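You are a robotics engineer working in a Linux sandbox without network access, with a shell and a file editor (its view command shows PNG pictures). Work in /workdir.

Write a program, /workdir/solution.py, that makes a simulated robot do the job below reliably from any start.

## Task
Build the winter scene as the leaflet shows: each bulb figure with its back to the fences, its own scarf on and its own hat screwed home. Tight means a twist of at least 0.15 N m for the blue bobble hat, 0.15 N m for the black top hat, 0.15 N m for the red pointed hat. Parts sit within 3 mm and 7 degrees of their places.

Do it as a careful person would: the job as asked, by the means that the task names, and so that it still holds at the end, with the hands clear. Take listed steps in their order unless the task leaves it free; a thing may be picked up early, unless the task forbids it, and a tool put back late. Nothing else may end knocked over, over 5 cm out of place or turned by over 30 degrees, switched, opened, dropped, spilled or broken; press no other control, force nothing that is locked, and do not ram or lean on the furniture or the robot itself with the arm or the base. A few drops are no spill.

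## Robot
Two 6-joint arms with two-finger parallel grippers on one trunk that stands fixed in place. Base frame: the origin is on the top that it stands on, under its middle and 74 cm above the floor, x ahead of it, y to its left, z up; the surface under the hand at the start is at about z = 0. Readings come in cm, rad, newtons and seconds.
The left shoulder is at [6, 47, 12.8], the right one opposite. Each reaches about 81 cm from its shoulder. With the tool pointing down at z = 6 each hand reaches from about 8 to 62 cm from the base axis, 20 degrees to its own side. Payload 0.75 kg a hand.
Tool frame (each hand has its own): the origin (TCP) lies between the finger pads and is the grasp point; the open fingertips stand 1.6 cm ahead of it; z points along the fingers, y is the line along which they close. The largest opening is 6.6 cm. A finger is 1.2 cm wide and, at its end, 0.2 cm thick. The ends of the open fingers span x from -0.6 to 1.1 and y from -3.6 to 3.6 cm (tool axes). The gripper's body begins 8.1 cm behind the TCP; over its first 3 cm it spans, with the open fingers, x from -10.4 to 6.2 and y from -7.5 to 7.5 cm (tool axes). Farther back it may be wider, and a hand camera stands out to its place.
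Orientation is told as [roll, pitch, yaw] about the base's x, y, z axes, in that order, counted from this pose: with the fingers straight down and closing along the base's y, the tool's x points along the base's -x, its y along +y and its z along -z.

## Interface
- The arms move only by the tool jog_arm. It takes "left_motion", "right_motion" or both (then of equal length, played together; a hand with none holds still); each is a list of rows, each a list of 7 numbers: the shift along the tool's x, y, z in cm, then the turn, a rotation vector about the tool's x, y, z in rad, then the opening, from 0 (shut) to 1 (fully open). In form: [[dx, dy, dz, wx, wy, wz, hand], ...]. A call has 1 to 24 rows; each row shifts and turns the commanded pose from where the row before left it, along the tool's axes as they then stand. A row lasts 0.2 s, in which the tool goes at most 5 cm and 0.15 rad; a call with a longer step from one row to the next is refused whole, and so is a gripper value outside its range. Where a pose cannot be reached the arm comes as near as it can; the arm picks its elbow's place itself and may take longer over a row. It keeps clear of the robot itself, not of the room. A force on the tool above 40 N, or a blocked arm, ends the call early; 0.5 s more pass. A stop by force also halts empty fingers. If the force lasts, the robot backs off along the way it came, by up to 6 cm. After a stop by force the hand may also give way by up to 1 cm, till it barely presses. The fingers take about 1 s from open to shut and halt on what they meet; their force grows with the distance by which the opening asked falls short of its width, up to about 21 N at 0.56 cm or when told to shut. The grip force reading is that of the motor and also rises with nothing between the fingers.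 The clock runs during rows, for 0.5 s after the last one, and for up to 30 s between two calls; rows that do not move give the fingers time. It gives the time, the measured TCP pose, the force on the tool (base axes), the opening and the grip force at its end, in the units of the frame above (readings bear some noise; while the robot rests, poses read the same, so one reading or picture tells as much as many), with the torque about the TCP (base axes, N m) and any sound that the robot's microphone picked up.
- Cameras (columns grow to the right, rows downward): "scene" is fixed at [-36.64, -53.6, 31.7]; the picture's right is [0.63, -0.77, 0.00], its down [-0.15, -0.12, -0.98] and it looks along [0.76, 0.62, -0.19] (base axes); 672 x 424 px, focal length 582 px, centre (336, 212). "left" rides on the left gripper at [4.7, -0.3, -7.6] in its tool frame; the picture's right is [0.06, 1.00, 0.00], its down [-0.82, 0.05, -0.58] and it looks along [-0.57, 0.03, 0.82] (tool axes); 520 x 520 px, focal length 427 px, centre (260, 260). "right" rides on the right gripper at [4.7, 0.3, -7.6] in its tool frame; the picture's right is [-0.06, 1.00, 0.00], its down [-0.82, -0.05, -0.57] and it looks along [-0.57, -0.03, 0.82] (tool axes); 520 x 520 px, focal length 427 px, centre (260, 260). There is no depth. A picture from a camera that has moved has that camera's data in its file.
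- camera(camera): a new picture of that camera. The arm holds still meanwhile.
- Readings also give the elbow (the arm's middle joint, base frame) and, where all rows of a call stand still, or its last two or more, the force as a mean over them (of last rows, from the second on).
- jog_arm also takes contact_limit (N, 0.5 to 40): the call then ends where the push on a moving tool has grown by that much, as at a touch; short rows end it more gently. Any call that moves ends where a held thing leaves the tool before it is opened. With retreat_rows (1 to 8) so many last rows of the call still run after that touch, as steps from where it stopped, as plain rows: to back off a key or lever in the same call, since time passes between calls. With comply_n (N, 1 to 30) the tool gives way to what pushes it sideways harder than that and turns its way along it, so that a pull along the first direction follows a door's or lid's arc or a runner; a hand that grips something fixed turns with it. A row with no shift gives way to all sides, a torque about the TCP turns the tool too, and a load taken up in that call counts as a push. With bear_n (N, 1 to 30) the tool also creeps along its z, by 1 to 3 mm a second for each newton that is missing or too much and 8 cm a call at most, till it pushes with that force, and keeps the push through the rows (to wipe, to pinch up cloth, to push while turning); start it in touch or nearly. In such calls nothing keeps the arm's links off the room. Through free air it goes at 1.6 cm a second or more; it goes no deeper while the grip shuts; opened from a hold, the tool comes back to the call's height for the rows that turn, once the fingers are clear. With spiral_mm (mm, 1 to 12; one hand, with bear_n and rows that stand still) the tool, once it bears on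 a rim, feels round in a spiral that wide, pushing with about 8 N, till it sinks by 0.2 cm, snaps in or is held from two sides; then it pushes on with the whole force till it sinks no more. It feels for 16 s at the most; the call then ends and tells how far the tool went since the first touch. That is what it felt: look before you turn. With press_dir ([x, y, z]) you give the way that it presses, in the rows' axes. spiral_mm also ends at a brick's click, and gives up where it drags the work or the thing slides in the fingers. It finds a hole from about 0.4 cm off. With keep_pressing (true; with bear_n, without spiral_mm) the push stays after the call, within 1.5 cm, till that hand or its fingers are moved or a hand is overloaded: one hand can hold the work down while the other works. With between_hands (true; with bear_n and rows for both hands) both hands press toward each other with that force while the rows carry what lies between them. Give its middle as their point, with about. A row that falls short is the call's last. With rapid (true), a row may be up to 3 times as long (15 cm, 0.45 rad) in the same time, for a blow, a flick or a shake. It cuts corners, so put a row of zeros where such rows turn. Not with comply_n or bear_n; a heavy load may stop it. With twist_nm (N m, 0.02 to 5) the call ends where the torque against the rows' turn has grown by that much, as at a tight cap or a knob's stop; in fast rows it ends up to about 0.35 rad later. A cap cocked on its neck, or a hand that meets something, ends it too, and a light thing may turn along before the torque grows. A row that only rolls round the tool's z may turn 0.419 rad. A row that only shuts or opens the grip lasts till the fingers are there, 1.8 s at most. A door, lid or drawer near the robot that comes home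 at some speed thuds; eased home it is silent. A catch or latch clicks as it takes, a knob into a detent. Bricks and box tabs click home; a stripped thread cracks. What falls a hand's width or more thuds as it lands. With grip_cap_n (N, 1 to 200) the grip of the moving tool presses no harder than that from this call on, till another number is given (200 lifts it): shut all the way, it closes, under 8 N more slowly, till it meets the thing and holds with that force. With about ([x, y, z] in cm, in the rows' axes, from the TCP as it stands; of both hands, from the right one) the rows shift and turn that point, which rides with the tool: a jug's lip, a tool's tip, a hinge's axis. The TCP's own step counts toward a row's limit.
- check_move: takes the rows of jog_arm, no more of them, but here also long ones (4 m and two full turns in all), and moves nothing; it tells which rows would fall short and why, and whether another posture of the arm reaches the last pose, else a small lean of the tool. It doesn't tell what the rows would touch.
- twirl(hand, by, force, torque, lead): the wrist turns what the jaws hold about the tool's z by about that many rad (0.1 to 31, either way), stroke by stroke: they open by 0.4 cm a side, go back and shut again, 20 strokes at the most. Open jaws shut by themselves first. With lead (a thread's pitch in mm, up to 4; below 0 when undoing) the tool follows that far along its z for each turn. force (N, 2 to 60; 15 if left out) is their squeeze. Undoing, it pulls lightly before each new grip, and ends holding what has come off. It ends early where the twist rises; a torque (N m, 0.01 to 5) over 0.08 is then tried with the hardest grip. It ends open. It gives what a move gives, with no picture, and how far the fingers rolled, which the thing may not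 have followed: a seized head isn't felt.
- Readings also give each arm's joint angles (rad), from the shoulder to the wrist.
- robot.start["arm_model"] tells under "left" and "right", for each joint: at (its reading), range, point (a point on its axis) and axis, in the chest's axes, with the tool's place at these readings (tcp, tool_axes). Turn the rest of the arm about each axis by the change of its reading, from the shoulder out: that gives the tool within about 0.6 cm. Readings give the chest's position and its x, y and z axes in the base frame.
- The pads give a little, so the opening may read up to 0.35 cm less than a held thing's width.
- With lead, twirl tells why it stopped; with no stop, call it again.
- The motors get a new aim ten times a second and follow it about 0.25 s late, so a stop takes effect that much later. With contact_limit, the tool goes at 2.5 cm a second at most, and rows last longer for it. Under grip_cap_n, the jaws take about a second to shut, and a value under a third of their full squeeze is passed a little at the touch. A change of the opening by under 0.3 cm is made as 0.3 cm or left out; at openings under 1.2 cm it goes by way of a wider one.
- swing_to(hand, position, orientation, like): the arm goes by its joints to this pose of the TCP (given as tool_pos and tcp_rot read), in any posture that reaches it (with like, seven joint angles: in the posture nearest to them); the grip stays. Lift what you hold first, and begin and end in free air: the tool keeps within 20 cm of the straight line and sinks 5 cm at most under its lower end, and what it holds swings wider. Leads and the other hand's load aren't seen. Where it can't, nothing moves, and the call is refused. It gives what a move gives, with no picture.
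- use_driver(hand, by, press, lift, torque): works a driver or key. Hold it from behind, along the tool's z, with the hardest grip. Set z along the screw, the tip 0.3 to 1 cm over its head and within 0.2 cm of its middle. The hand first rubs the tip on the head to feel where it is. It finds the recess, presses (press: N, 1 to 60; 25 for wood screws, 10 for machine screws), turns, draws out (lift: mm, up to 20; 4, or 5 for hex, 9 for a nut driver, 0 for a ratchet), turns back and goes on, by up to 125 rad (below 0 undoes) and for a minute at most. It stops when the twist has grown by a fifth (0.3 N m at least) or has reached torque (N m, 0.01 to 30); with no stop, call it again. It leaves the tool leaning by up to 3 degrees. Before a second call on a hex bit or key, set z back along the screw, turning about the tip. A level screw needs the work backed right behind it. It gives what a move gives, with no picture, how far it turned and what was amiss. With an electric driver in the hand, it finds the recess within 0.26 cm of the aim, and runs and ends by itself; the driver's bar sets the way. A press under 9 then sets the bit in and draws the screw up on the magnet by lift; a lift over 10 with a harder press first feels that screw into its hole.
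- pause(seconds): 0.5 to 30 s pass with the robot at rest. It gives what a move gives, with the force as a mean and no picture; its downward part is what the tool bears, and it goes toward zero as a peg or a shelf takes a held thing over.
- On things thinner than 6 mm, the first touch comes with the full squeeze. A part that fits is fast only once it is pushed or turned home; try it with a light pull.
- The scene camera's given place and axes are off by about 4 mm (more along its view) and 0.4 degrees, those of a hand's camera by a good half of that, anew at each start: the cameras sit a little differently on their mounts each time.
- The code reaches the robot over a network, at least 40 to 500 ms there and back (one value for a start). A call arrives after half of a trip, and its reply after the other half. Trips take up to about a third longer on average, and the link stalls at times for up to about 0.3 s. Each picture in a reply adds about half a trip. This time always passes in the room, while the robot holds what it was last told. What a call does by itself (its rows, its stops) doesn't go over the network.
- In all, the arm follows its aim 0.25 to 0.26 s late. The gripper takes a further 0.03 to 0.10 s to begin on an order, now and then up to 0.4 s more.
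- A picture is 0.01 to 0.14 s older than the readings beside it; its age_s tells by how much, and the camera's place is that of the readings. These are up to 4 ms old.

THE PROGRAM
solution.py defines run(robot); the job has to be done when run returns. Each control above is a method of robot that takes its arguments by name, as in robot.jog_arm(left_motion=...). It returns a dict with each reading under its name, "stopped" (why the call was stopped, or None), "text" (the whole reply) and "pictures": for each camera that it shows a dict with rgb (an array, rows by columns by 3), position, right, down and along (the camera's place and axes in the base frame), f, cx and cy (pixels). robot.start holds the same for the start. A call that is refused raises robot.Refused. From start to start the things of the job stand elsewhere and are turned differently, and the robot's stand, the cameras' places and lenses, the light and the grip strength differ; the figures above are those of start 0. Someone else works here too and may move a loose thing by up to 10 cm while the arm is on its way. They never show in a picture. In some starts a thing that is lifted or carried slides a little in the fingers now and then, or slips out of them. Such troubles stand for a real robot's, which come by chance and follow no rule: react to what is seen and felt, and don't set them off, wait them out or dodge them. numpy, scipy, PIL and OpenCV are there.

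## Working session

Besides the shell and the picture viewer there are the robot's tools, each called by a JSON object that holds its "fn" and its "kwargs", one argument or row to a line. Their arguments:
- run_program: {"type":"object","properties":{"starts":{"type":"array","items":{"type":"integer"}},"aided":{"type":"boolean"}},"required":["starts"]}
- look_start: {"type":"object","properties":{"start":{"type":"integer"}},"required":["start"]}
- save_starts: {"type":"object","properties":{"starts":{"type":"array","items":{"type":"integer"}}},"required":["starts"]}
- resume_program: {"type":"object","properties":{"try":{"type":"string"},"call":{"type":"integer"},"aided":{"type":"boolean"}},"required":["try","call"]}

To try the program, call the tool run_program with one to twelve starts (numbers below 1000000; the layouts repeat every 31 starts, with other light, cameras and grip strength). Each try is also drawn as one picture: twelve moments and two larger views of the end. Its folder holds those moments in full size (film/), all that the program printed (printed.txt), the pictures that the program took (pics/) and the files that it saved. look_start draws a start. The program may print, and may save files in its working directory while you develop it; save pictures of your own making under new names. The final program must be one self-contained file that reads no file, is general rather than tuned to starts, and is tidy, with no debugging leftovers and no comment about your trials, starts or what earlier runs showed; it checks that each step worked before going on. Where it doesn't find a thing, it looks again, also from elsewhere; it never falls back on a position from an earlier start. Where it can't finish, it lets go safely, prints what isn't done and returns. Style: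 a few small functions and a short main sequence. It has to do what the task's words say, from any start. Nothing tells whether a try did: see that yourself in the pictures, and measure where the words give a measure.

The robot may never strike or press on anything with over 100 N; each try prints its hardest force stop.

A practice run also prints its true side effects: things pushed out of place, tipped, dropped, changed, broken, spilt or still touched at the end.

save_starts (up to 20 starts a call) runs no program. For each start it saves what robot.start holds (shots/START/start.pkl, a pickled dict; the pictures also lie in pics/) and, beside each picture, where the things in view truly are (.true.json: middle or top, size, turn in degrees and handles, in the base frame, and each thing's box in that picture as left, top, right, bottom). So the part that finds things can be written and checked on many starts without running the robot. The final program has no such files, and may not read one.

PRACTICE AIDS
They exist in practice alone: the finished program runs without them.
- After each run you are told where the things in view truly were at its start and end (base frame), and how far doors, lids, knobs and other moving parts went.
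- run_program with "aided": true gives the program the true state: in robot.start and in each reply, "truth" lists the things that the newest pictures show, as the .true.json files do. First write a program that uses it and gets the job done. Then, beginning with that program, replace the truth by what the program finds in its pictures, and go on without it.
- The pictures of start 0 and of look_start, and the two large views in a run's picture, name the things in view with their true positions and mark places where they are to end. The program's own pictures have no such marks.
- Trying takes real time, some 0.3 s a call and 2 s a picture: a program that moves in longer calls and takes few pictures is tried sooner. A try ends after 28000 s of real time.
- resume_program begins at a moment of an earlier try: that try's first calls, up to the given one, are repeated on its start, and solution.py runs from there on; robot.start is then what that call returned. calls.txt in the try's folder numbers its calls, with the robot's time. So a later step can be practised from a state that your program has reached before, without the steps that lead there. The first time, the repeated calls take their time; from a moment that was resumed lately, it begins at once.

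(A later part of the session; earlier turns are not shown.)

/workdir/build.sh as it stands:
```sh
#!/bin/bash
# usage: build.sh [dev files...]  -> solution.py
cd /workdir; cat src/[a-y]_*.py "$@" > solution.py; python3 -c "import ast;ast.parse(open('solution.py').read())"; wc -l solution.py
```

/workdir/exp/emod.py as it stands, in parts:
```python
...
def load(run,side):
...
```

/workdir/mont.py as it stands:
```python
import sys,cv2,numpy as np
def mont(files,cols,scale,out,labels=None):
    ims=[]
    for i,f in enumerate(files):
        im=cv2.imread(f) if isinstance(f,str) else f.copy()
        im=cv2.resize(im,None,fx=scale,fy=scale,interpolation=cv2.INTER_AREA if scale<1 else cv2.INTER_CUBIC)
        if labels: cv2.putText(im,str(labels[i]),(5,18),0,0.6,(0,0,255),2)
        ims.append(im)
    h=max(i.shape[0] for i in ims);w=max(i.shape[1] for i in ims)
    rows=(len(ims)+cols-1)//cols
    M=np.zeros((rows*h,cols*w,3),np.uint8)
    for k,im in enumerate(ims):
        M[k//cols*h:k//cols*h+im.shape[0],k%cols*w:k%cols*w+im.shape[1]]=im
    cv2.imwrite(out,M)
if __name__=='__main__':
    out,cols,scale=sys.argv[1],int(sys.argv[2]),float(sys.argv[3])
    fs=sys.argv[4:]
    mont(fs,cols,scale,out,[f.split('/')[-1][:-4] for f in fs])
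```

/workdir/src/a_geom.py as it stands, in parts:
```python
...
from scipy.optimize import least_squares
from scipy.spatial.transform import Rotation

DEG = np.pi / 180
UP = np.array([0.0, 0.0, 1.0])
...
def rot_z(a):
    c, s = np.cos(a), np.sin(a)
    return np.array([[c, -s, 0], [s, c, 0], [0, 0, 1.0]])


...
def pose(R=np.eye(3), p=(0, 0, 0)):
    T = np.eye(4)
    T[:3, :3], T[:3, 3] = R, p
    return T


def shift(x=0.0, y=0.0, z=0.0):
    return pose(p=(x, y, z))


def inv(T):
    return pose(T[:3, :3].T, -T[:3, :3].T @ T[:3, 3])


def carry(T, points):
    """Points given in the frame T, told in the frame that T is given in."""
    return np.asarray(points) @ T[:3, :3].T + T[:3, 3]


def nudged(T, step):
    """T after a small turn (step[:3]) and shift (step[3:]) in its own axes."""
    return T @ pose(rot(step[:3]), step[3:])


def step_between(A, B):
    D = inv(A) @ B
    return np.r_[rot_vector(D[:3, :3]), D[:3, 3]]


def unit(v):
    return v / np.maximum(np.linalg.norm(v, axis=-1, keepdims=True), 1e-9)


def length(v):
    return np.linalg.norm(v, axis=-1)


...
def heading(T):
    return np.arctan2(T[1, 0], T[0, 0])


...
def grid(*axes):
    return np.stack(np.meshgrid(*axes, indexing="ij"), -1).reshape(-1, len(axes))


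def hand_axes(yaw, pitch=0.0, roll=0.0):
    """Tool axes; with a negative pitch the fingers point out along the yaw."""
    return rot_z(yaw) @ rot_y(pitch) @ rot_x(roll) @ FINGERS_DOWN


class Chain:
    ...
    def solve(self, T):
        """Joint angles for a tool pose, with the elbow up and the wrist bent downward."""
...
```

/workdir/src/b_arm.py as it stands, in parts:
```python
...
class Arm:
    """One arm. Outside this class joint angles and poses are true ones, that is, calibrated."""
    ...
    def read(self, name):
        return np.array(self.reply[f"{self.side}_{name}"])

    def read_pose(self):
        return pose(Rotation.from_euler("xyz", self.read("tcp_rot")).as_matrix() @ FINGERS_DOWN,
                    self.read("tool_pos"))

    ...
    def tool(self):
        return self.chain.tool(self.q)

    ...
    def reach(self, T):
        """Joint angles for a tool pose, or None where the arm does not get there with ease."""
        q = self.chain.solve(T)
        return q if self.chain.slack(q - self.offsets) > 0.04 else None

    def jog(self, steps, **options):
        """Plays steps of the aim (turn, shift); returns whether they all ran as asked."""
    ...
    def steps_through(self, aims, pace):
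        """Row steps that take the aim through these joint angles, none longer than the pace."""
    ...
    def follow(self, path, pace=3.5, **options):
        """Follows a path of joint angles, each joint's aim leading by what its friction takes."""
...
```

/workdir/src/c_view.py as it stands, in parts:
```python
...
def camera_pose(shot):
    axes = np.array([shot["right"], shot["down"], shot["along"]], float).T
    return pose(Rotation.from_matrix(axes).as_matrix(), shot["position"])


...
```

View /workdir/v/a.png

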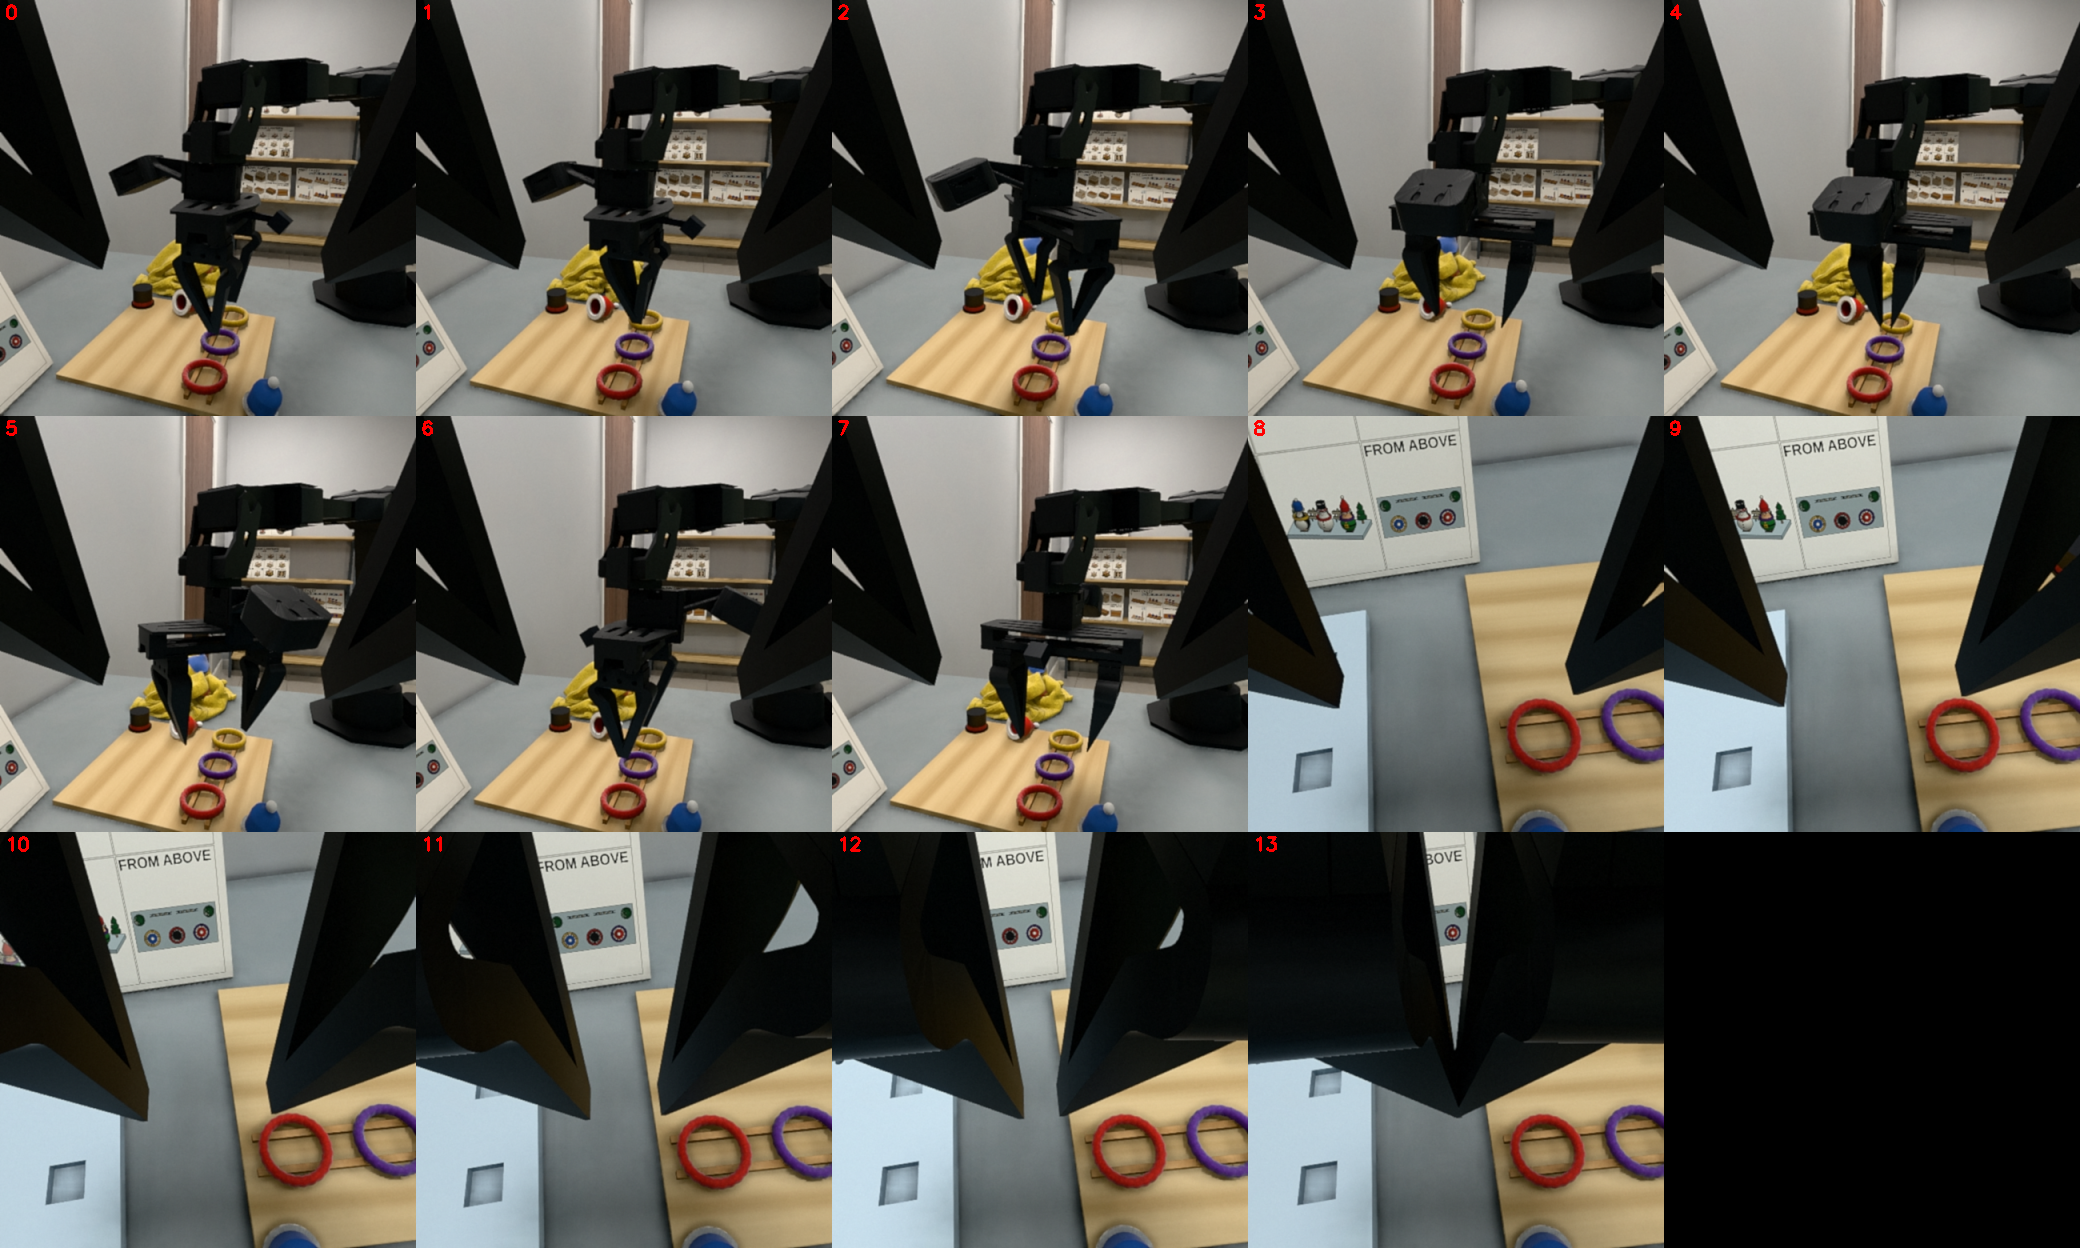

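```bash
cd /workdir; cp -r runs/009_start13 keep_grip; cat > exp/t_fr.py <<'E'

import pickle,sys
def run(robot):
    sys.stdout=open('out.txt','w');np.set_printoptions(precision=2,suppress=True,linewidth=170)
    L,R=Arm(robot,'left'),Arm(robot,'right');rng=np.random.default_rng(0)
    R.follow([R.reach(pose(hand_axes(0),[26,-38,28]))]);a=L
    def raw(aims,**k): a.jog(a.steps_through(aims,4.5),**k)
    def rq(): return np.delete(a.read('joint angles'),2)
    T=pose(hand_axes(-.5),[30,6,14]);a.follow([a.reach(T)]);q0=a.reach(T)
    raw([q0+6*DEG*np.array([1,-1,-1,1,1,1])]);raw([q0]);print('moved',(rq()-q0)/DEG)
    for k in range(8):
        a.reply=robot.pause(seconds=.5 if k<5 else 4);c=a.chain.solve(camera_pose(robot.camera(camera='left')['pictures']['left'])@inv(a.mount))
        print('pause',(rq()-q0)/DEG,'pose',(a.chain.solve(a.read_pose())-q0)/DEG,'cam',(c-q0)/DEG)
    for k in range(16):
        raw([q0-(k+1)*.1*DEG]);print('ramp',(rq()-q0)/DEG)
    for k in range(18):
        raw([q0+(-1.6+(k+1)*.15)*DEG]);print('back',(rq()-q0)/DEG)
    sys.stdout.flush()
E
./build.sh exp/t_fr.py
```

```text
314 solution.py
```

{"fn": "run_program", "kwargs": {
  "starts": [13]
}}

```text
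start 13: the program ran to its end; ended at 59 s after 54 calls; force stops 0; side effects: none; picture: runs/010_start13/film.png
truly, at the start (base frame, cm): pale blue plaque middle [32.7, 6.9, 0.9], turned 0.0 degrees; penguin bulb middle [44.0, 37.5, 6.6], turned -90.0 degrees; yellow scarf ring middle [31.1, -29.7, 2.0], turned 86.0 degrees; snowman bulb middle [44.0, 30.0, 6.6], turned 0.0 degrees; red scarf ring middle [32.2, -14.2, 2.0], turned 86.0 degrees; elf bulb middle [44.0, 45.0, 6.6], turned -90.0 degrees; purple scarf ring middle [31.6, -21.9, 2.0], turned 86.0 degrees; wooden fir tree middle [35.0, 45.5, 5.7], turned 90.0 degrees; craft stick fence middle [28.0, 43.5, 4.0], turned -90.0 degrees; wooden fir tree middle [35.0, 29.5, 5.7], turned 90.0 degrees; craft stick fence middle [28.0, 31.5, 4.0], turned -90.0 degrees; blue bobble hat middle [24.4, -11.9, 2.9], turned 71.0 degrees; black top hat middle [48.0, -31.9, 2.5], turned 65.0 degrees; red pointed hat middle [38.6, -32.4, 2.2], turned -29.0 degrees; hat board middle [37.6, -22.4, 0.8], turned -94.0 degrees; figure board middle [37.0, 37.5, 1.2], turned -90.0 degrees
truly, at the end (base frame, cm): pale blue plaque middle [32.7, 6.9, 0.9], turned 0.0 degrees; penguin bulb middle [44.0, 37.5, 6.6], turned -90.0 degrees; yellow scarf ring middle [31.1, -29.7, 2.0], turned 86.0 degrees; snowman bulb middle [44.0, 30.0, 6.6], turned 0.0 degrees; red scarf ring middle [32.2, -14.2, 2.0], turned 86.0 degrees; elf bulb middle [44.0, 45.0, 6.6], turned -90.0 degrees; purple scarf ring middle [31.6, -21.9, 2.0], turned 86.0 degrees; wooden fir tree middle [35.0, 45.5, 5.7], turned 90.0 degrees; craft stick fence middle [28.0, 43.5, 4.0], turned -90.0 degrees; wooden fir tree middle [35.0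, 29.5, 5.7], turned 90.0 degrees; craft stick fence middle [28.0, 31.5, 4.0], turned -90.0 degrees; blue bobble hat middle [24.4, -11.9, 2.9], turned 71.0 degrees; black top hat middle [48.0, -31.9, 2.5], turned 65.0 degrees; red pointed hat middle [38.6, -32.4, 2.2], turned -29.0 degrees; yellow t-shirt middle [43.2, -46.9, 3.1], its own corners (two of the hem, then the upper outer ends) [[44.3, -50.1, 0.9], [45.0, -47.5, 0.1], [51.8, -41.1, 0.1], [33.2, -49.6, 0.2]], the middle of its top edge [41.5, -42.5, 0.2], 21% lying open; hat board middle [37.6, -22.4, 0.8], turned -94.0 degrees
```

```bash
cd /workdir; D=runs/$(ls runs | tail -1); cat $D/out.txt
```

```text
moved [ 0.03 -0.13 -0.45 -0.17  0.2  -0.14]
pause [ 0.03 -0.13 -0.34 -0.4  -0.03 -0.14] pose [-0.   -0.11 -0.27 -0.46 -0.15 -0.  ] cam [ 0.03 -0.13 -0.3  -0.48 -0.07 -0.03]
pause [ 0.03 -0.13 -0.22 -0.4  -0.03 -0.14] pose [-0.   -0.03 -0.33 -0.45 -0.04 -0.  ] cam [ 0.03 -0.13 -0.24 -0.48 -0.09 -0.02]
pause [ 0.03 -0.07 -0.22 -0.4  -0.03 -0.14] pose [ 0.04 -0.12 -0.16 -0.45 -0.13  0.04] cam [ 0.   -0.1  -0.24 -0.48 -0.07 -0.03]
pause [ 0.03 -0.07 -0.22 -0.52 -0.03 -0.14] pose [ 0.05 -0.08 -0.16 -0.47 -0.09  0.05] cam [ 0.   -0.08 -0.24 -0.48 -0.06 -0.03]
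pause [ 0.03 -0.07 -0.11 -0.52 -0.03 -0.14] pose [ 0.04 -0.09 -0.1  -0.47 -0.13  0.05] cam [ 0.01 -0.09 -0.18 -0.48 -0.08 -0.03]
pause [ 0.03 -0.07 -0.11 -0.52 -0.03 -0.03] pose [ 0.01 -0.05 -0.06 -0.46 -0.09  0.01] cam [ 0.03 -0.04 -0.09 -0.49 -0.11 -0.02]
pause [ 0.03  0.05 -0.05 -0.52 -0.14 -0.03] pose [ 0.05  0.01 -0.04 -0.55 -0.11  0.06] cam [ 0.04  0.01 -0.07 -0.5  -0.11 -0.02]
pause [ 0.03  0.05 -0.05 -0.52 -0.14 -0.03] pose [ 0.03  0.07 -0.05 -0.5  -0.06  0.03] cam [ 0.05  0.03 -0.02 -0.53 -0.14  0.02]
ramp [ 0.03  0.05 -0.05 -0.52  0.26 -0.03]
ramp [ 0.03  0.05 -0.05 -0.52  0.2  -0.03]
ramp [ 0.03  0.05 -0.11 -0.52  0.09 -0.03]
ramp [ 0.03  0.05 -0.11 -0.8  -0.03 -0.03]
ramp [-0.09  0.05 -0.11 -0.8  -0.32 -0.2 ]
ramp [-0.26  0.05 -0.45 -0.8  -0.2  -0.43]
ramp [-0.37  0.05 -0.62 -0.8  -0.2  -0.6 ]
ramp [-0.49  0.05 -0.74 -0.97 -0.72 -0.72]
ramp [-0.6  -0.07 -0.74 -0.97 -0.6  -0.72]
ramp [-0.66 -0.07 -0.74 -1.09 -0.83 -0.83]
ramp [-0.77 -0.07 -1.02 -1.09 -0.6  -1.  ]
ramp [-0.95 -0.07 -1.31 -1.2  -0.6  -1.23]
ramp [-0.95 -0.07 -1.31 -1.32 -0.72 -1.35]
ramp [-1.06 -0.13 -1.43 -1.38 -0.72 -1.4 ]
ramp [-1.06 -0.35 -1.65 -1.78 -1.12 -1.4 ]
ramp [-1.17 -0.47 -1.65 -2.01 -1.35 -1.4 ]
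back [-1.17 -0.53 -1.65 -1.72 -1.23 -1.4 ]
back [-1.17 -0.53 -1.65 -1.72 -1.12 -1.23]
back [-1.17 -0.53 -1.65 -1.6  -0.72 -1.23]
back [-1.17 -0.53 -1.31 -1.49 -0.95 -1.23]
back [-1.17 -0.53 -1.25 -1.09 -0.6  -1.23]
back [-1.06 -0.53 -1.02 -1.09 -0.2  -0.95]
back [-0.89 -0.53 -1.02 -1.09 -0.43 -0.72]
back [-0.77 -0.47 -0.91 -0.8  -0.14 -0.54]
back [-0.37 -0.47 -0.74 -0.8  -0.2  -0.2 ]
back [-0.37 -0.35 -0.51 -0.52 -0.14 -0.14]
back [-0.09 -0.07 -0.45 -0.52  0.37  0.2 ]
back [-0.09  0.28 -0.45 -0.29  0.66  0.26]
back [ 0.14  0.28 -0.11 -0.17  0.37  0.37]
back [ 0.2   0.28 -0.11  0.    0.66  0.6 ]
back [ 0.32  0.45 -0.05  0.4   0.89  0.6 ]
back [ 0.54  0.68 -0.05  0.29  1.17  0.89]
back [0.54 0.73 0.35 0.57 1.06 0.89]
back [0.72 0.96 0.35 0.57 1.4  0.89]
```

```bash
cd /workdir; sed -i 's/^from scipy.spatial.transform import Rotation/from scipy.spatial import ConvexHull\nfrom scipy.spatial.transform import Rotation/' src/a_geom.py
cat > src/b_shapes.py <<'E'


# ---------------------------------------------------------------- shapes

PAINTS = ("bright", "table", "plaque", "wood", "brown", "stick", "white", "black", "metal", "skin",
          "leaf", "green", "red", "blue", "purple", "yellow")
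PAINT = {name: k for k, name in enumerate(PAINTS)}


def thinned(points, spacing):
    """Indices of points that lie about a spacing apart."""
    cells = np.floor(points / spacing + 0.37).astype(int) @ [1, 1009, 1009 ** 2]
    return np.unique(cells, return_index=True)[1]


class Lathe:
    """A turned solid. Its profile runs counterclockwise as (radius, z, paint of the stretch that follows)."""
    CELL = 0.04

    def __init__(self, profile, x=0.0):
        self.origin = np.array([x, 0.0, 0.0])
        corners = np.array([p[:2] for p in profile], float)
        rows = []
        for a, b, (*_, paint) in zip(corners, corners[1:], profile):
            normal = unit(np.array([b[1] - a[1], a[0] - b[0]]))
            for t in np.linspace(0, 1, 2 + int(length(b - a) / 0.25)):
                rows.append([*(a + (b - a) * t), *normal, PAINT[paint]])
        r, z, nr, nz, paint = np.array(rows).T[..., None]
        turn = np.linspace(0, 2 * np.pi, 49)
        self.points = np.stack([r * np.cos(turn), r * np.sin(turn), z + 0 * turn], -1) + self.origin
        self.normals = np.stack([nr * np.cos(turn), nr * np.sin(turn), nz + 0 * turn], -1)
        self.paints = (paint + 0 * turn).astype(int)
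        self.low = np.array([-corners[:, 0].max(), corners[:, 1].min()]) - 2
        mask = np.zeros(((corners.max(0) + 2 - self.low) / self.CELL).astype(int)[::-1], np.uint8)
        cv2.fillPoly(mask, [np.round((corners * [s, 1] - self.low) / self.CELL).astype(int) for s in (1, -1)], 1)
        outside, inside = (cv2.distanceTransform(m, cv2.DIST_L2, 0) for m in (1 - mask, mask))
        self.field = (outside - inside) * self.CELL

    def skin(self):
        return self.points.reshape(-1, 3), self.normals.reshape(-1, 3), self.paints.ravel()

    def distance(self, points):
        p = points - self.origin
        cell = (np.stack([np.hypot(p[..., 0], p[..., 1]), p[..., 2]], -1) - self.low) / self.CELL
        held = np.clip(cell, 0, np.array(self.field.shape[::-1]) - 1)
        k = np.round(held).astype(int)
        return self.field[k[..., 1], k[..., 0]] + 0.7 * length(cell - held) * self.CELL

    def outline(self, eye):
        facing = ((eye - self.points) * self.normals).sum(-1)
        found = []
        for a, b in ((np.s_[:-1], np.s_[1:]), (np.s_[:, :-1], np.s_[:, 1:])):
            turns = facing[a] * facing[b] < 0
            t = (facing[a][turns] / (facing[a][turns] - facing[b][turns]))[:, None]
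            mix = [v[a][turns] * (1 - t) + v[b][turns] * t for v in (self.points, self.normals)]
            found.append((mix[0], unit(mix[1]), np.where(facing[a] > 0, self.paints[a], self.paints[b])[turns]))
        return [np.concatenate(column) for column in zip(*found)]


class Block:
    """A convex solid with flat faces."""

    def __init__(self, corners, paint="black"):
        self.hull = hull = ConvexHull(corners)
        self.paint, self.planes = PAINT[paint], np.unique(hull.equations.round(6), axis=0)
        points, sides = [], []
        for face, (triangle, neighbours) in enumerate(zip(hull.simplices, hull.neighbors)):
            for k, other in enumerate(neighbours):
                pair = hull.equations[[face, other], :3]
                if other > face and pair[0] @ pair[1] < 0.999:
                    a, b = hull.points[np.delete(triangle, k)]
                    count = 1 + int(length(b - a) / 0.3)
                    points += [a + (b - a) * (i + 0.5) / count for i in range(count)]
                    sides += [pair] * count
        self.edges, self.sides = np.array(points), np.array(sides)

    def skin(self):
        points, normals = [], []
        for triangle, plane in zip(self.hull.points[self.hull.simplices], self.hull.equations):
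            count = 2 + int(length(triangle - triangle[[1, 2, 0]]).max() / 0.5)
            mix = grid(*[np.linspace(0, 1, count)] * 2)
            mix = mix[mix.sum(1) < 1.001]
            points.append(triangle[0] + mix @ (triangle[1:] - triangle[0]))
            normals.append(np.tile(plane[:3], (len(mix), 1)))
        points = np.concatenate(points)
        return points, np.concatenate(normals), np.full(len(points), self.paint)

    def distance(self, points):
        return (points @ self.planes[:, :3].T + self.planes[:, 3]).max(-1)

    def outline(self, eye):
        facing = ((eye - self.edges)[:, None] * self.sides).sum(-1)
        turns = facing.prod(1) < 0
        normals = (np.abs(facing[turns, ::-1, None]) * self.sides[turns]).sum(1)
        return self.edges[turns], unit(normals), np.full(turns.sum(), self.paint)


def box(x, y, z, paint="black"):
    """A block from its spans; a single number is a span of that much to either side."""
    return Block(grid(*[(-s, s) if np.isscalar(s) else s for s in (x, y, z)]), paint)


class Shape:
    """A rigid thing made of lathes and blocks."""

    def __init__(self, *solids, spacing=0.5):
        self.solids, self.spacing = solids, spacing
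        points, normals, paints = map(np.concatenate, zip(*(s.skin() for s in solids)))
        bare = np.flatnonzero(self.distance(points + 0.1 * normals) > 0)
        keep = bare[thinned(points[bare] + 0.4 * normals[bare] * spacing, spacing)]
        self.points, self.normals, self.paints = points[keep], normals[keep], paints[keep]
        self.middle = (points.min(0) + points.max(0)) / 2
        self.radius = length(points - self.middle).max()

    def distance(self, points):
        """About how far the points are from the surface, negative inside."""
        return np.min([s.distance(points) for s in self.solids], 0)

    def outline(self, eye):
        """Points on the outline as seen from the eye, normals across the line of sight, and paints."""
        points, normals, paints = map(np.concatenate, zip(*(s.outline(eye) for s in self.solids)))
        keep = thinned(points + 0.1 * normals, self.spacing / 2)
        return points[keep], normals[keep], paints[keep]


class PlaqueShape(Shape):
    """The plaque; its outline is the rim of its top face and of its pockets and holes."""
    TOP = 1.8
    POCKETS = ((-9, -2.8), (0, -2.8), (9, -2.8))
    FENCE_HOLES = ((-7.7, 5), (-1.7, 5), (1.7, 5), (7.7, 5))
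    TREE_HOLES = ((-12.5, 4), (12.5, 4))

    def __init__(self):
        super().__init__(box(15, 7, (0, self.TOP), "plaque"), spacing=2)
        rims = [self.square((0, 0), (14.98, 6.98), 0.8, 1)] + [self.square(c, (1.44, 1.44), 0.45, -1) for c in self.POCKETS]
        around = np.array([rot_z(a)[:2, 0] for a in np.arange(10) * np.pi / 5])
        for holes, radius in ((self.FENCE_HOLES, 0.275), (self.TREE_HOLES, 0.405)):
            rims += [(c + radius * around, -around) for c in holes]
        points, outward = map(np.concatenate, zip(*rims))
        self.rim = np.c_[points, np.full(len(points), self.TOP)]
        self.outward = np.c_[outward, np.zeros(len(points))]
        self.outer = np.arange(len(points)) < len(rims[0][0])

    @staticmethod
    def square(centre, half, step, sign):
        points, normals = [], []
        for axis, side in itertools.product((0, 1), (-1, 1)):
            normal, along, span = side * np.eye(2)[axis], np.eye(2)[1 - axis], half[1 - axis] - 0.3
            for s in np.linspace(-span, span, int(2 * span / step)):
                points.append(centre + normal * half[axis] + along * s)
                normals.append(sign * normal)
        return np.array(points), np.array(normals)

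    def outline(self, eye):
        rays = eye - self.rim
        crisp = ~self.outer | ((rays * self.outward).sum(1) < 0)
        normals = unit(np.cross(rays, np.cross(self.outward, UP)))
        normals *= np.sign((normals * self.outward).sum(1, keepdims=True))
        return self.rim[crisp], normals[crisp], np.full(crisp.sum(), PAINT["bright"])


PLAQUE = PlaqueShape()
E
git mv 2>/dev/null; mv src/b_arm.py src/d_arm.py; mv src/c_view.py src/e_view.py
cat > src/c_models.py <<'E'


def finger(side):
    tip = grid((-0.65, 0.65), (0, 0.25), (1.6,))
    root = grid((-2.9, 2.9), (0.25, 2.2), (-6.0, -8.1))
    return Block(np.r_[tip, root] * [1, side, 1])


FINGERS = [Shape(finger(side), spacing=0.6) for side in (-1, 1)]
HAND = Shape(box(3, 7.5, (-11.3, -8.1)), box((3, 6.2), 1.5, (-10.5, -6.3)), box((-10.4, -3), 3, (-14, -8.1)),
             box(2.8, 3.2, (-22, -11)), spacing=1.0)


def hand_pieces(tool, width):
    """The hand's shapes with their poses."""
    return [(HAND, tool)] + [(shape, tool @ shift(y=side * width / 2)) for shape, side in zip(FINGERS, (-1, 1))]
E
cat > src/e_view.py <<'E'


# ---------------------------------------------------------------- pictures

def camera_pose(shot):
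    axes = np.array([shot["right"], shot["down"], shot["along"]], float).T
    return pose(Rotation.from_matrix(axes).as_matrix(), shot["position"])


def sample(image, pixels, outside=np.nan):
    """The image's values at pixel positions of any shape."""
    flat = np.clip(pixels.reshape(-1, 2), -9, 9999).astype(np.float32)
    padded = np.pad(flat, ((0, -len(flat) % 1024 or 1024), (0, 0))).reshape(-1, 1024, 2)
    values = cv2.remap(image, padded, None, cv2.INTER_LINEAR, borderValue=(outside,) * 4)
    return values.reshape((-1,) + image.shape[2:])[:len(flat)].reshape(pixels.shape[:-1] + image.shape[2:])


def hidden(eye, points, pieces, margin=0.0):
    """Which of the points lie behind one of the (shape, pose) pieces."""
    covered = np.zeros(len(points), bool)
    rays, far = unit(eye - points), length(eye - points)
    for shape, T in pieces:
        to_middle = carry(T, shape.middle) - points
        along = (to_middle * rays).sum(1)
        near = (length(to_middle - along[:, None] * rays) < shape.radius + margin) & (along > -shape.radius) & ~covered
        start, way = carry(inv(T), points[near]), rays[near] @ T[:3, :3]
        t = np.maximum(along[near] - shape.radius, 0.4)
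        blocked = np.zeros(len(t), bool)
        for _ in range(14 if near.any() else 0):
            gap = shape.distance(start + way * t[:, None]) - margin
            blocked |= (gap < 0.02) & (t < far[near])
            t += np.maximum(gap, 0.25)
        covered[near] = blocked
    return covered


class View:
    """A hand camera's picture, with the calibrated pose that it was taken from."""

    def __init__(self, arm, shot):
        self.arm, self.width, self.rgb = arm, arm.width, shot["rgb"]
        self.f, self.centre = shot["f"], np.array([shot["cx"], shot["cy"]]) - 0.5
        self.q_read = arm.chain.solve(camera_pose(shot) @ inv(arm.mount))
        self.image = cv2.GaussianBlur(self.rgb.astype(np.float32), (0, 0), 0.7)
        self.paints = {PAINT["bright"]: 4 * np.log(self.image.mean(2) + 20)}
        self.place()
        self.free = self.beside_fingers()

    def place(self):
        self.tool = self.arm.chain.tool(self.q_read + self.arm.offsets)
        self.pose = self.tool @ self.arm.lens

    @property
    def eye(self):
        return self.pose[:3, 3]

    def pixels(self, points):
        c = (points - self.eye) @ self.pose[:3, :3]
        return self.f * c[..., :2] / np.maximum(c[..., 2:], 0.5) + self.centre

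    def beside_fingers(self):
        """A mask that is 1 where the picture shows the room and not this hand's fingers."""
        near = np.zeros(self.rgb.shape[:2], np.uint8)
        for shape, T in hand_pieces(self.tool, self.width)[1:]:
            cv2.fillConvexPoly(near, cv2.convexHull(self.pixels(carry(T, shape.points)).astype(np.int32)), 1)
        dark = cv2.dilate(near, np.ones((31, 31))) & (self.image.max(2) < 0.6 * np.percentile(self.image, 75))
        return 1 - cv2.dilate(dark | cv2.erode(near, np.ones((31, 31))), np.ones((7, 7))).astype(np.float32)

    def paint(self, index):
        return self.paints[index]

    def find_edges(self, points, normals, paints, reach):
        """Looks for each outline point's edge within a reach of pixels.

        Returns how far outward it lies (pixels), the pixels to a cm there, and whether it was looked for and found.
        """
        across = (normals @ self.pose[:3, :3])[:, :2]
        scale = self.f / np.maximum((points - self.eye) @ self.pose[:3, 2], 0.5) / np.maximum(length(across), 0.2)
        s = np.arange(-reach - 2.5, reach + 2.6, 0.5)
        line = self.pixels(points)[:, None] + unit(across)[:, None] * s[:, None]
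        colour, free = np.nan_to_num(sample(self.image, line)), sample(self.free, line, 0) > 0.99
        like = np.zeros(line.shape[:2])
        for index in np.unique(paints):
            like[paints == index] = sample(self.paint(index), line[paints == index], 0)
        contrast = length(colour[:, 2:-6] - colour[:, 6:-2]) * (free[:, :-8] & free[:, 8:])
        score = contrast * np.clip(0.2 + like[:, :-8] - like[:, 8:], 0, 1) * np.exp(-0.5 * (s[4:-4] / reach) ** 2)
        peak = (contrast[:, 1:-1] >= contrast[:, :-2]) & (contrast[:, 1:-1] >= contrast[:, 2:])
        k, i = np.argmax(score[:, 1:-1] * peak, 1) + 1, np.arange(len(points))
        a, b, c = (contrast[i, k + d] for d in (-1, 0, 1))
        offset = s[4:-4][k] + 0.25 * np.clip((a - c) / np.minimum(a - 2 * b + c, -1e-6), -1, 1)
        looked = free[:, len(s) // 2 - 4] & free[:, len(s) // 2 + 4]
        return offset, scale, looked, looked & peak[i, k - 1] & (b > 10) & (score[i, k] > 1.5)


@dataclass
class Fit:
    pose: np.ndarray
    information: np.ndarray
    count: int
    support: float

    def good(self, count=30, support=0.55):
        return self.count >= count and self.support >= support


def doubt(turn, move, tilt=None, height=None):
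    """Information matrix of a pose's step for these standard deviations."""
    tilt, height = tilt or turn, height or move
    return np.diag(np.array([tilt, tilt, turn, move, move, height], float) ** -2)


def fit_outline(shape, guess, views, prior, others=(), reaches=(8, 6, 4, 3, 2, 2), start=None):
    """The pose near the guess at which the shape's outline lies on the pictures' edges."""
    T = guess if start is None else start
    for reach in reaches:
        rows, offsets, looked_for = [], [], 0
        for view in views:
            points, normals, paints = shape.outline(carry(inv(T), view.eye))
            world, outward = carry(T, points), normals @ T[:3, :3].T
            own = [] if shape is PLAQUE else [(shape, T)]
            shown = ~(hidden(view.eye, world + 0.12 * outward, own) | hidden(view.eye, world, others, 0.1))
            offset, scale, looked, found = view.find_edges(world[shown], outward[shown], paints[shown], reach)
            rows.append((np.c_[np.cross(points, normals), normals][shown] * scale[:, None])[found])
            offsets.append(offset[found])
            looked_for += looked.sum()
        J, offsets = np.concatenate(rows), np.concatenate(offsets)
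        step, back = np.zeros(6), step_between(T, guess)
        for soft in np.array([1.0, 0.5, 0.3, 0.25]) * reach:
            weight = 1 / (1 + ((offsets - J @ step) / soft) ** 2) ** 2 / (0.3 + 0.2 * reach) ** 2
            information = J.T @ (J * weight[:, None])
            step = np.linalg.solve(information + prior, J.T @ (weight * offsets) + prior @ back)
        T = nudged(T, step)
    count = int((np.abs(offsets - J @ step) < 1.2).sum())
    return Fit(T, information, count, count / max(looked_for, 1))


# ---------------------------------------------------------------- plaque and calibration

def search_plaque(view, near=None, spread=40.0):
    """The plaque's rough pose, from matching its rims against the picture as seen from above."""
    cell, centre = 0.3, np.array([32.0, 5.0]) if near is None else near[:2, 3]
    ticks = np.arange(-spread - 17, spread + 17, cell)
    floor = np.c_[grid(ticks, ticks) + centre, np.full(len(ticks) ** 2, PLAQUE.TOP)]
    light = np.where(view.free > 0, cv2.GaussianBlur(view.paint(PAINT["bright"]), (0, 0), 1.2), np.nan)
    top = sample(light.astype(np.float32), view.pixels(floor)).reshape(len(ticks), -1)
    slope = np.nan_to_num(np.stack(np.gradient(top), -1))
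    slope = cv2.GaussianBlur(slope / (length(slope)[..., None] + 0.12), (0, 0), 0.8).astype(np.float32)
    turns = np.arange(0, 360, 3) * DEG if near is None else heading(near) + np.arange(-12, 13, 2) * DEG
    best = (-np.inf,)
    for turn, scale in itertools.product(turns, (0.95, 1.0, 1.05)):
        template = np.zeros((119, 119, 2), np.float32)
        cells = np.round(scale * PLAQUE.rim @ rot_z(turn).T / cell).astype(int) + 59
        np.add.at(template, (cells[:, 0], cells[:, 1]), -(PLAQUE.outward @ rot_z(turn).T)[:, :2])
        _, score, _, (j, i) = cv2.minMaxLoc(cv2.matchTemplate(slope, template, cv2.TM_CCORR))
        best = max(best, (score, turn, scale, i + 59, j + 59))
    _, turn, scale, i, j = best
    middle = view.eye + (np.array([*(centre + ticks[[i, j]]), PLAQUE.TOP]) - view.eye) / scale
    return pose(rot_z(turn), middle - PLAQUE.TOP * UP)


def sight_plaque(view, near=None, others=()):
    """The plaque as this picture alone has it, looked for ever more widely; None if it is not seen."""
    loose = doubt(0.1, 2.0)
    for spread in (40,) if near is None else (0, 5, 40):
        guess = search_plaque(view, near if spread < 40 else None, spread) if spread else near
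        fit = fit_outline(PLAQUE, guess, [view], loose, others, (9, 7, 5, 4, 3, 2, 2))
        if fit.good(60, 0.75):
            return fit
    return None


def calibrate(arms, sightings, plaque):
    """Fits the arms' joint offsets and camera mounts to (view, plaque in camera axes, information)."""
    noise = np.linalg.inv(doubt(0.06 * DEG, 0.04))
    weights = [np.linalg.cholesky(np.linalg.inv(np.linalg.inv(info + doubt(0.1, 2.0)) * 2 + noise)).T
               for *_, info in sightings]
    spread = np.tile(np.r_[np.array([1.2, 0.6, 0.7, 3, 2.5, 4, 0.25, 0.25, 0.25]) * DEG, 0.25, 0.25, 0.25], len(arms))

    def misses(x):
        for arm, values in zip(arms, x[3:].reshape(-1, 12)):
            arm.offsets, arm.mount_error = values[:6], values[6:]
        T = pose(rot_z(x[2]), (x[0], x[1], 0))
        for view, *_ in sightings:
            view.place()
        return np.concatenate([W @ step_between(view.pose @ seen, T) for (view, seen, _), W in zip(sightings, weights)]
                              + [x[3:] / spread])

    start = np.concatenate([plaque[:2, 3], [heading(plaque)]] + [np.r_[a.offsets, a.mount_error] for a in arms])
    x = least_squares(misses, start, x_scale=np.r_[1, 1, 0.03, spread], loss="soft_l1", f_scale=2, max_nfev=25).x
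    each = length(misses(x)[:6 * len(sightings)].reshape(-1, 6))
    return pose(rot_z(x[2]), (x[0], x[1], 0)), each
E
cat > dev.py <<'E'
import glob,pickle,sys,time,json,os
import numpy as np
src=''.join(open(f).read() for f in sorted(glob.glob('/workdir/src/[a-y]_*.py')))
open('/tmp/_sol.py','w').write(src)
exec(compile(src,'/tmp/_sol.py','exec'))
from mont import mont
np.set_printoptions(precision=2,suppress=True,linewidth=170)
class Fake:
    def __init__(s,start): s.start=start
def arms_for(start):
    r=Fake(start);return {s:Arm(r,s) for s in('left','right')}
def view_of(A,l):
    a=A[l['side']];a.reply=l['read'];return View(a,l['pic'])
def draw(view,pieces,scale=1,im=None,col=(0,255,0),hide=True):
    if im is None: im=cv2.resize(view.rgb[:,:,::-1],None,fx=scale,fy=scale,interpolation=cv2.INTER_CUBIC)
    for shape,T in pieces:
        P,N,_=shape.outline(carry(inv(T),view.eye));W=carry(T,P)
        ok=~hidden(view.eye,W+.12*N@T[:3,:3].T,[(shape,T)]) if hide and shape is not PLAQUE else np.ones(len(W),bool)
        ok&=(W-view.eye)@view.pose[:3,2]>.5
        for u in ((view.pixels(W[ok])+.5)*scale).astype(int):
            if 0<=u[0]<im.shape[1] and 0<=u[1]<im.shape[0]: im[u[1]:u[1]+1+(scale>1),u[0]:u[0]+1+(scale>1)]=col
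    return im
def calib_log(A,log,verbose=True):
    S=[];pl=None
    for l in log:
        v=view_of(A,l);t=time.time();f=sight_plaque(v,pl)
        if f is None:
            if verbose:print('miss')
            continue
        S.append((v,inv(v.pose)@f.pose,f.information));t1=time.time()
        pl,each=calibrate(list(A.values()),S,f.pose if pl is None else pl)
        if verbose:print(l['side'],f.count,round(f.support,2),pl[:2,3],round(heading(pl)/DEG,2),each.max().round(1),round(t1-t,1),round(time.time()-t1,1))
    if verbose:
        for a in A.values():print(a.offsets/DEG,a.mount_error[:3]/DEG,a.mount_error[3:])
    return pl
E
cat > exp/o1.py <<'E'
from dev import *
log=pickle.load(open('keep_grip/log.pkl','rb'));A=arms_for(pickle.load(open('keep_grip/start.pkl','rb')))
calib_log(A,[l for l in log if l['tag']=='cal'])
pickle.dump({s:(a.offsets,a.mount_error) for s,a in A.items()},open('keep_grip/cal.pkl','wb'))
E
python3 exp/o1.py
```

```text
left 190 1.0 [32.99  7.17] 0.42 0.1 2.1 0.0
left 129 1.0 [32.91  7.13] 0.2 0.5 0.0 0.1
left 172 1.0 [32.93  7.26] 0.08 0.9 0.0 0.0
left 165 1.0 [32.92  7.27] 0.08 1.3 0.0 0.1
left 158 1.0 [32.91  7.29] 0.22 1.4 0.0 0.0
left 98 1.0 [32.9  7.3] 0.09 1.4 0.0 0.1
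left 166 1.0 [32.89  7.3 ] 0.08 1.4 0.0 0.1
right 150 1.0 [32.78  7.22] -0.04 1.5 0.1 0.2
right 164 1.0 [32.9  7.3] 0.1 1.4 0.0 0.1
right 114 1.0 [32.97  7.35] 0.23 1.5 0.0 0.1
[-0.11  0.02  0.09 -1.47  0.18  0.3 ] [0.11 0.11 0.06] [ 0.15 -0.05 -0.39]
[ 0.25  0.29 -0.28  1.14 -2.08  5.81] [ 0.01 -0.18 -0.1 ] [0.02 0.21 0.04]
```

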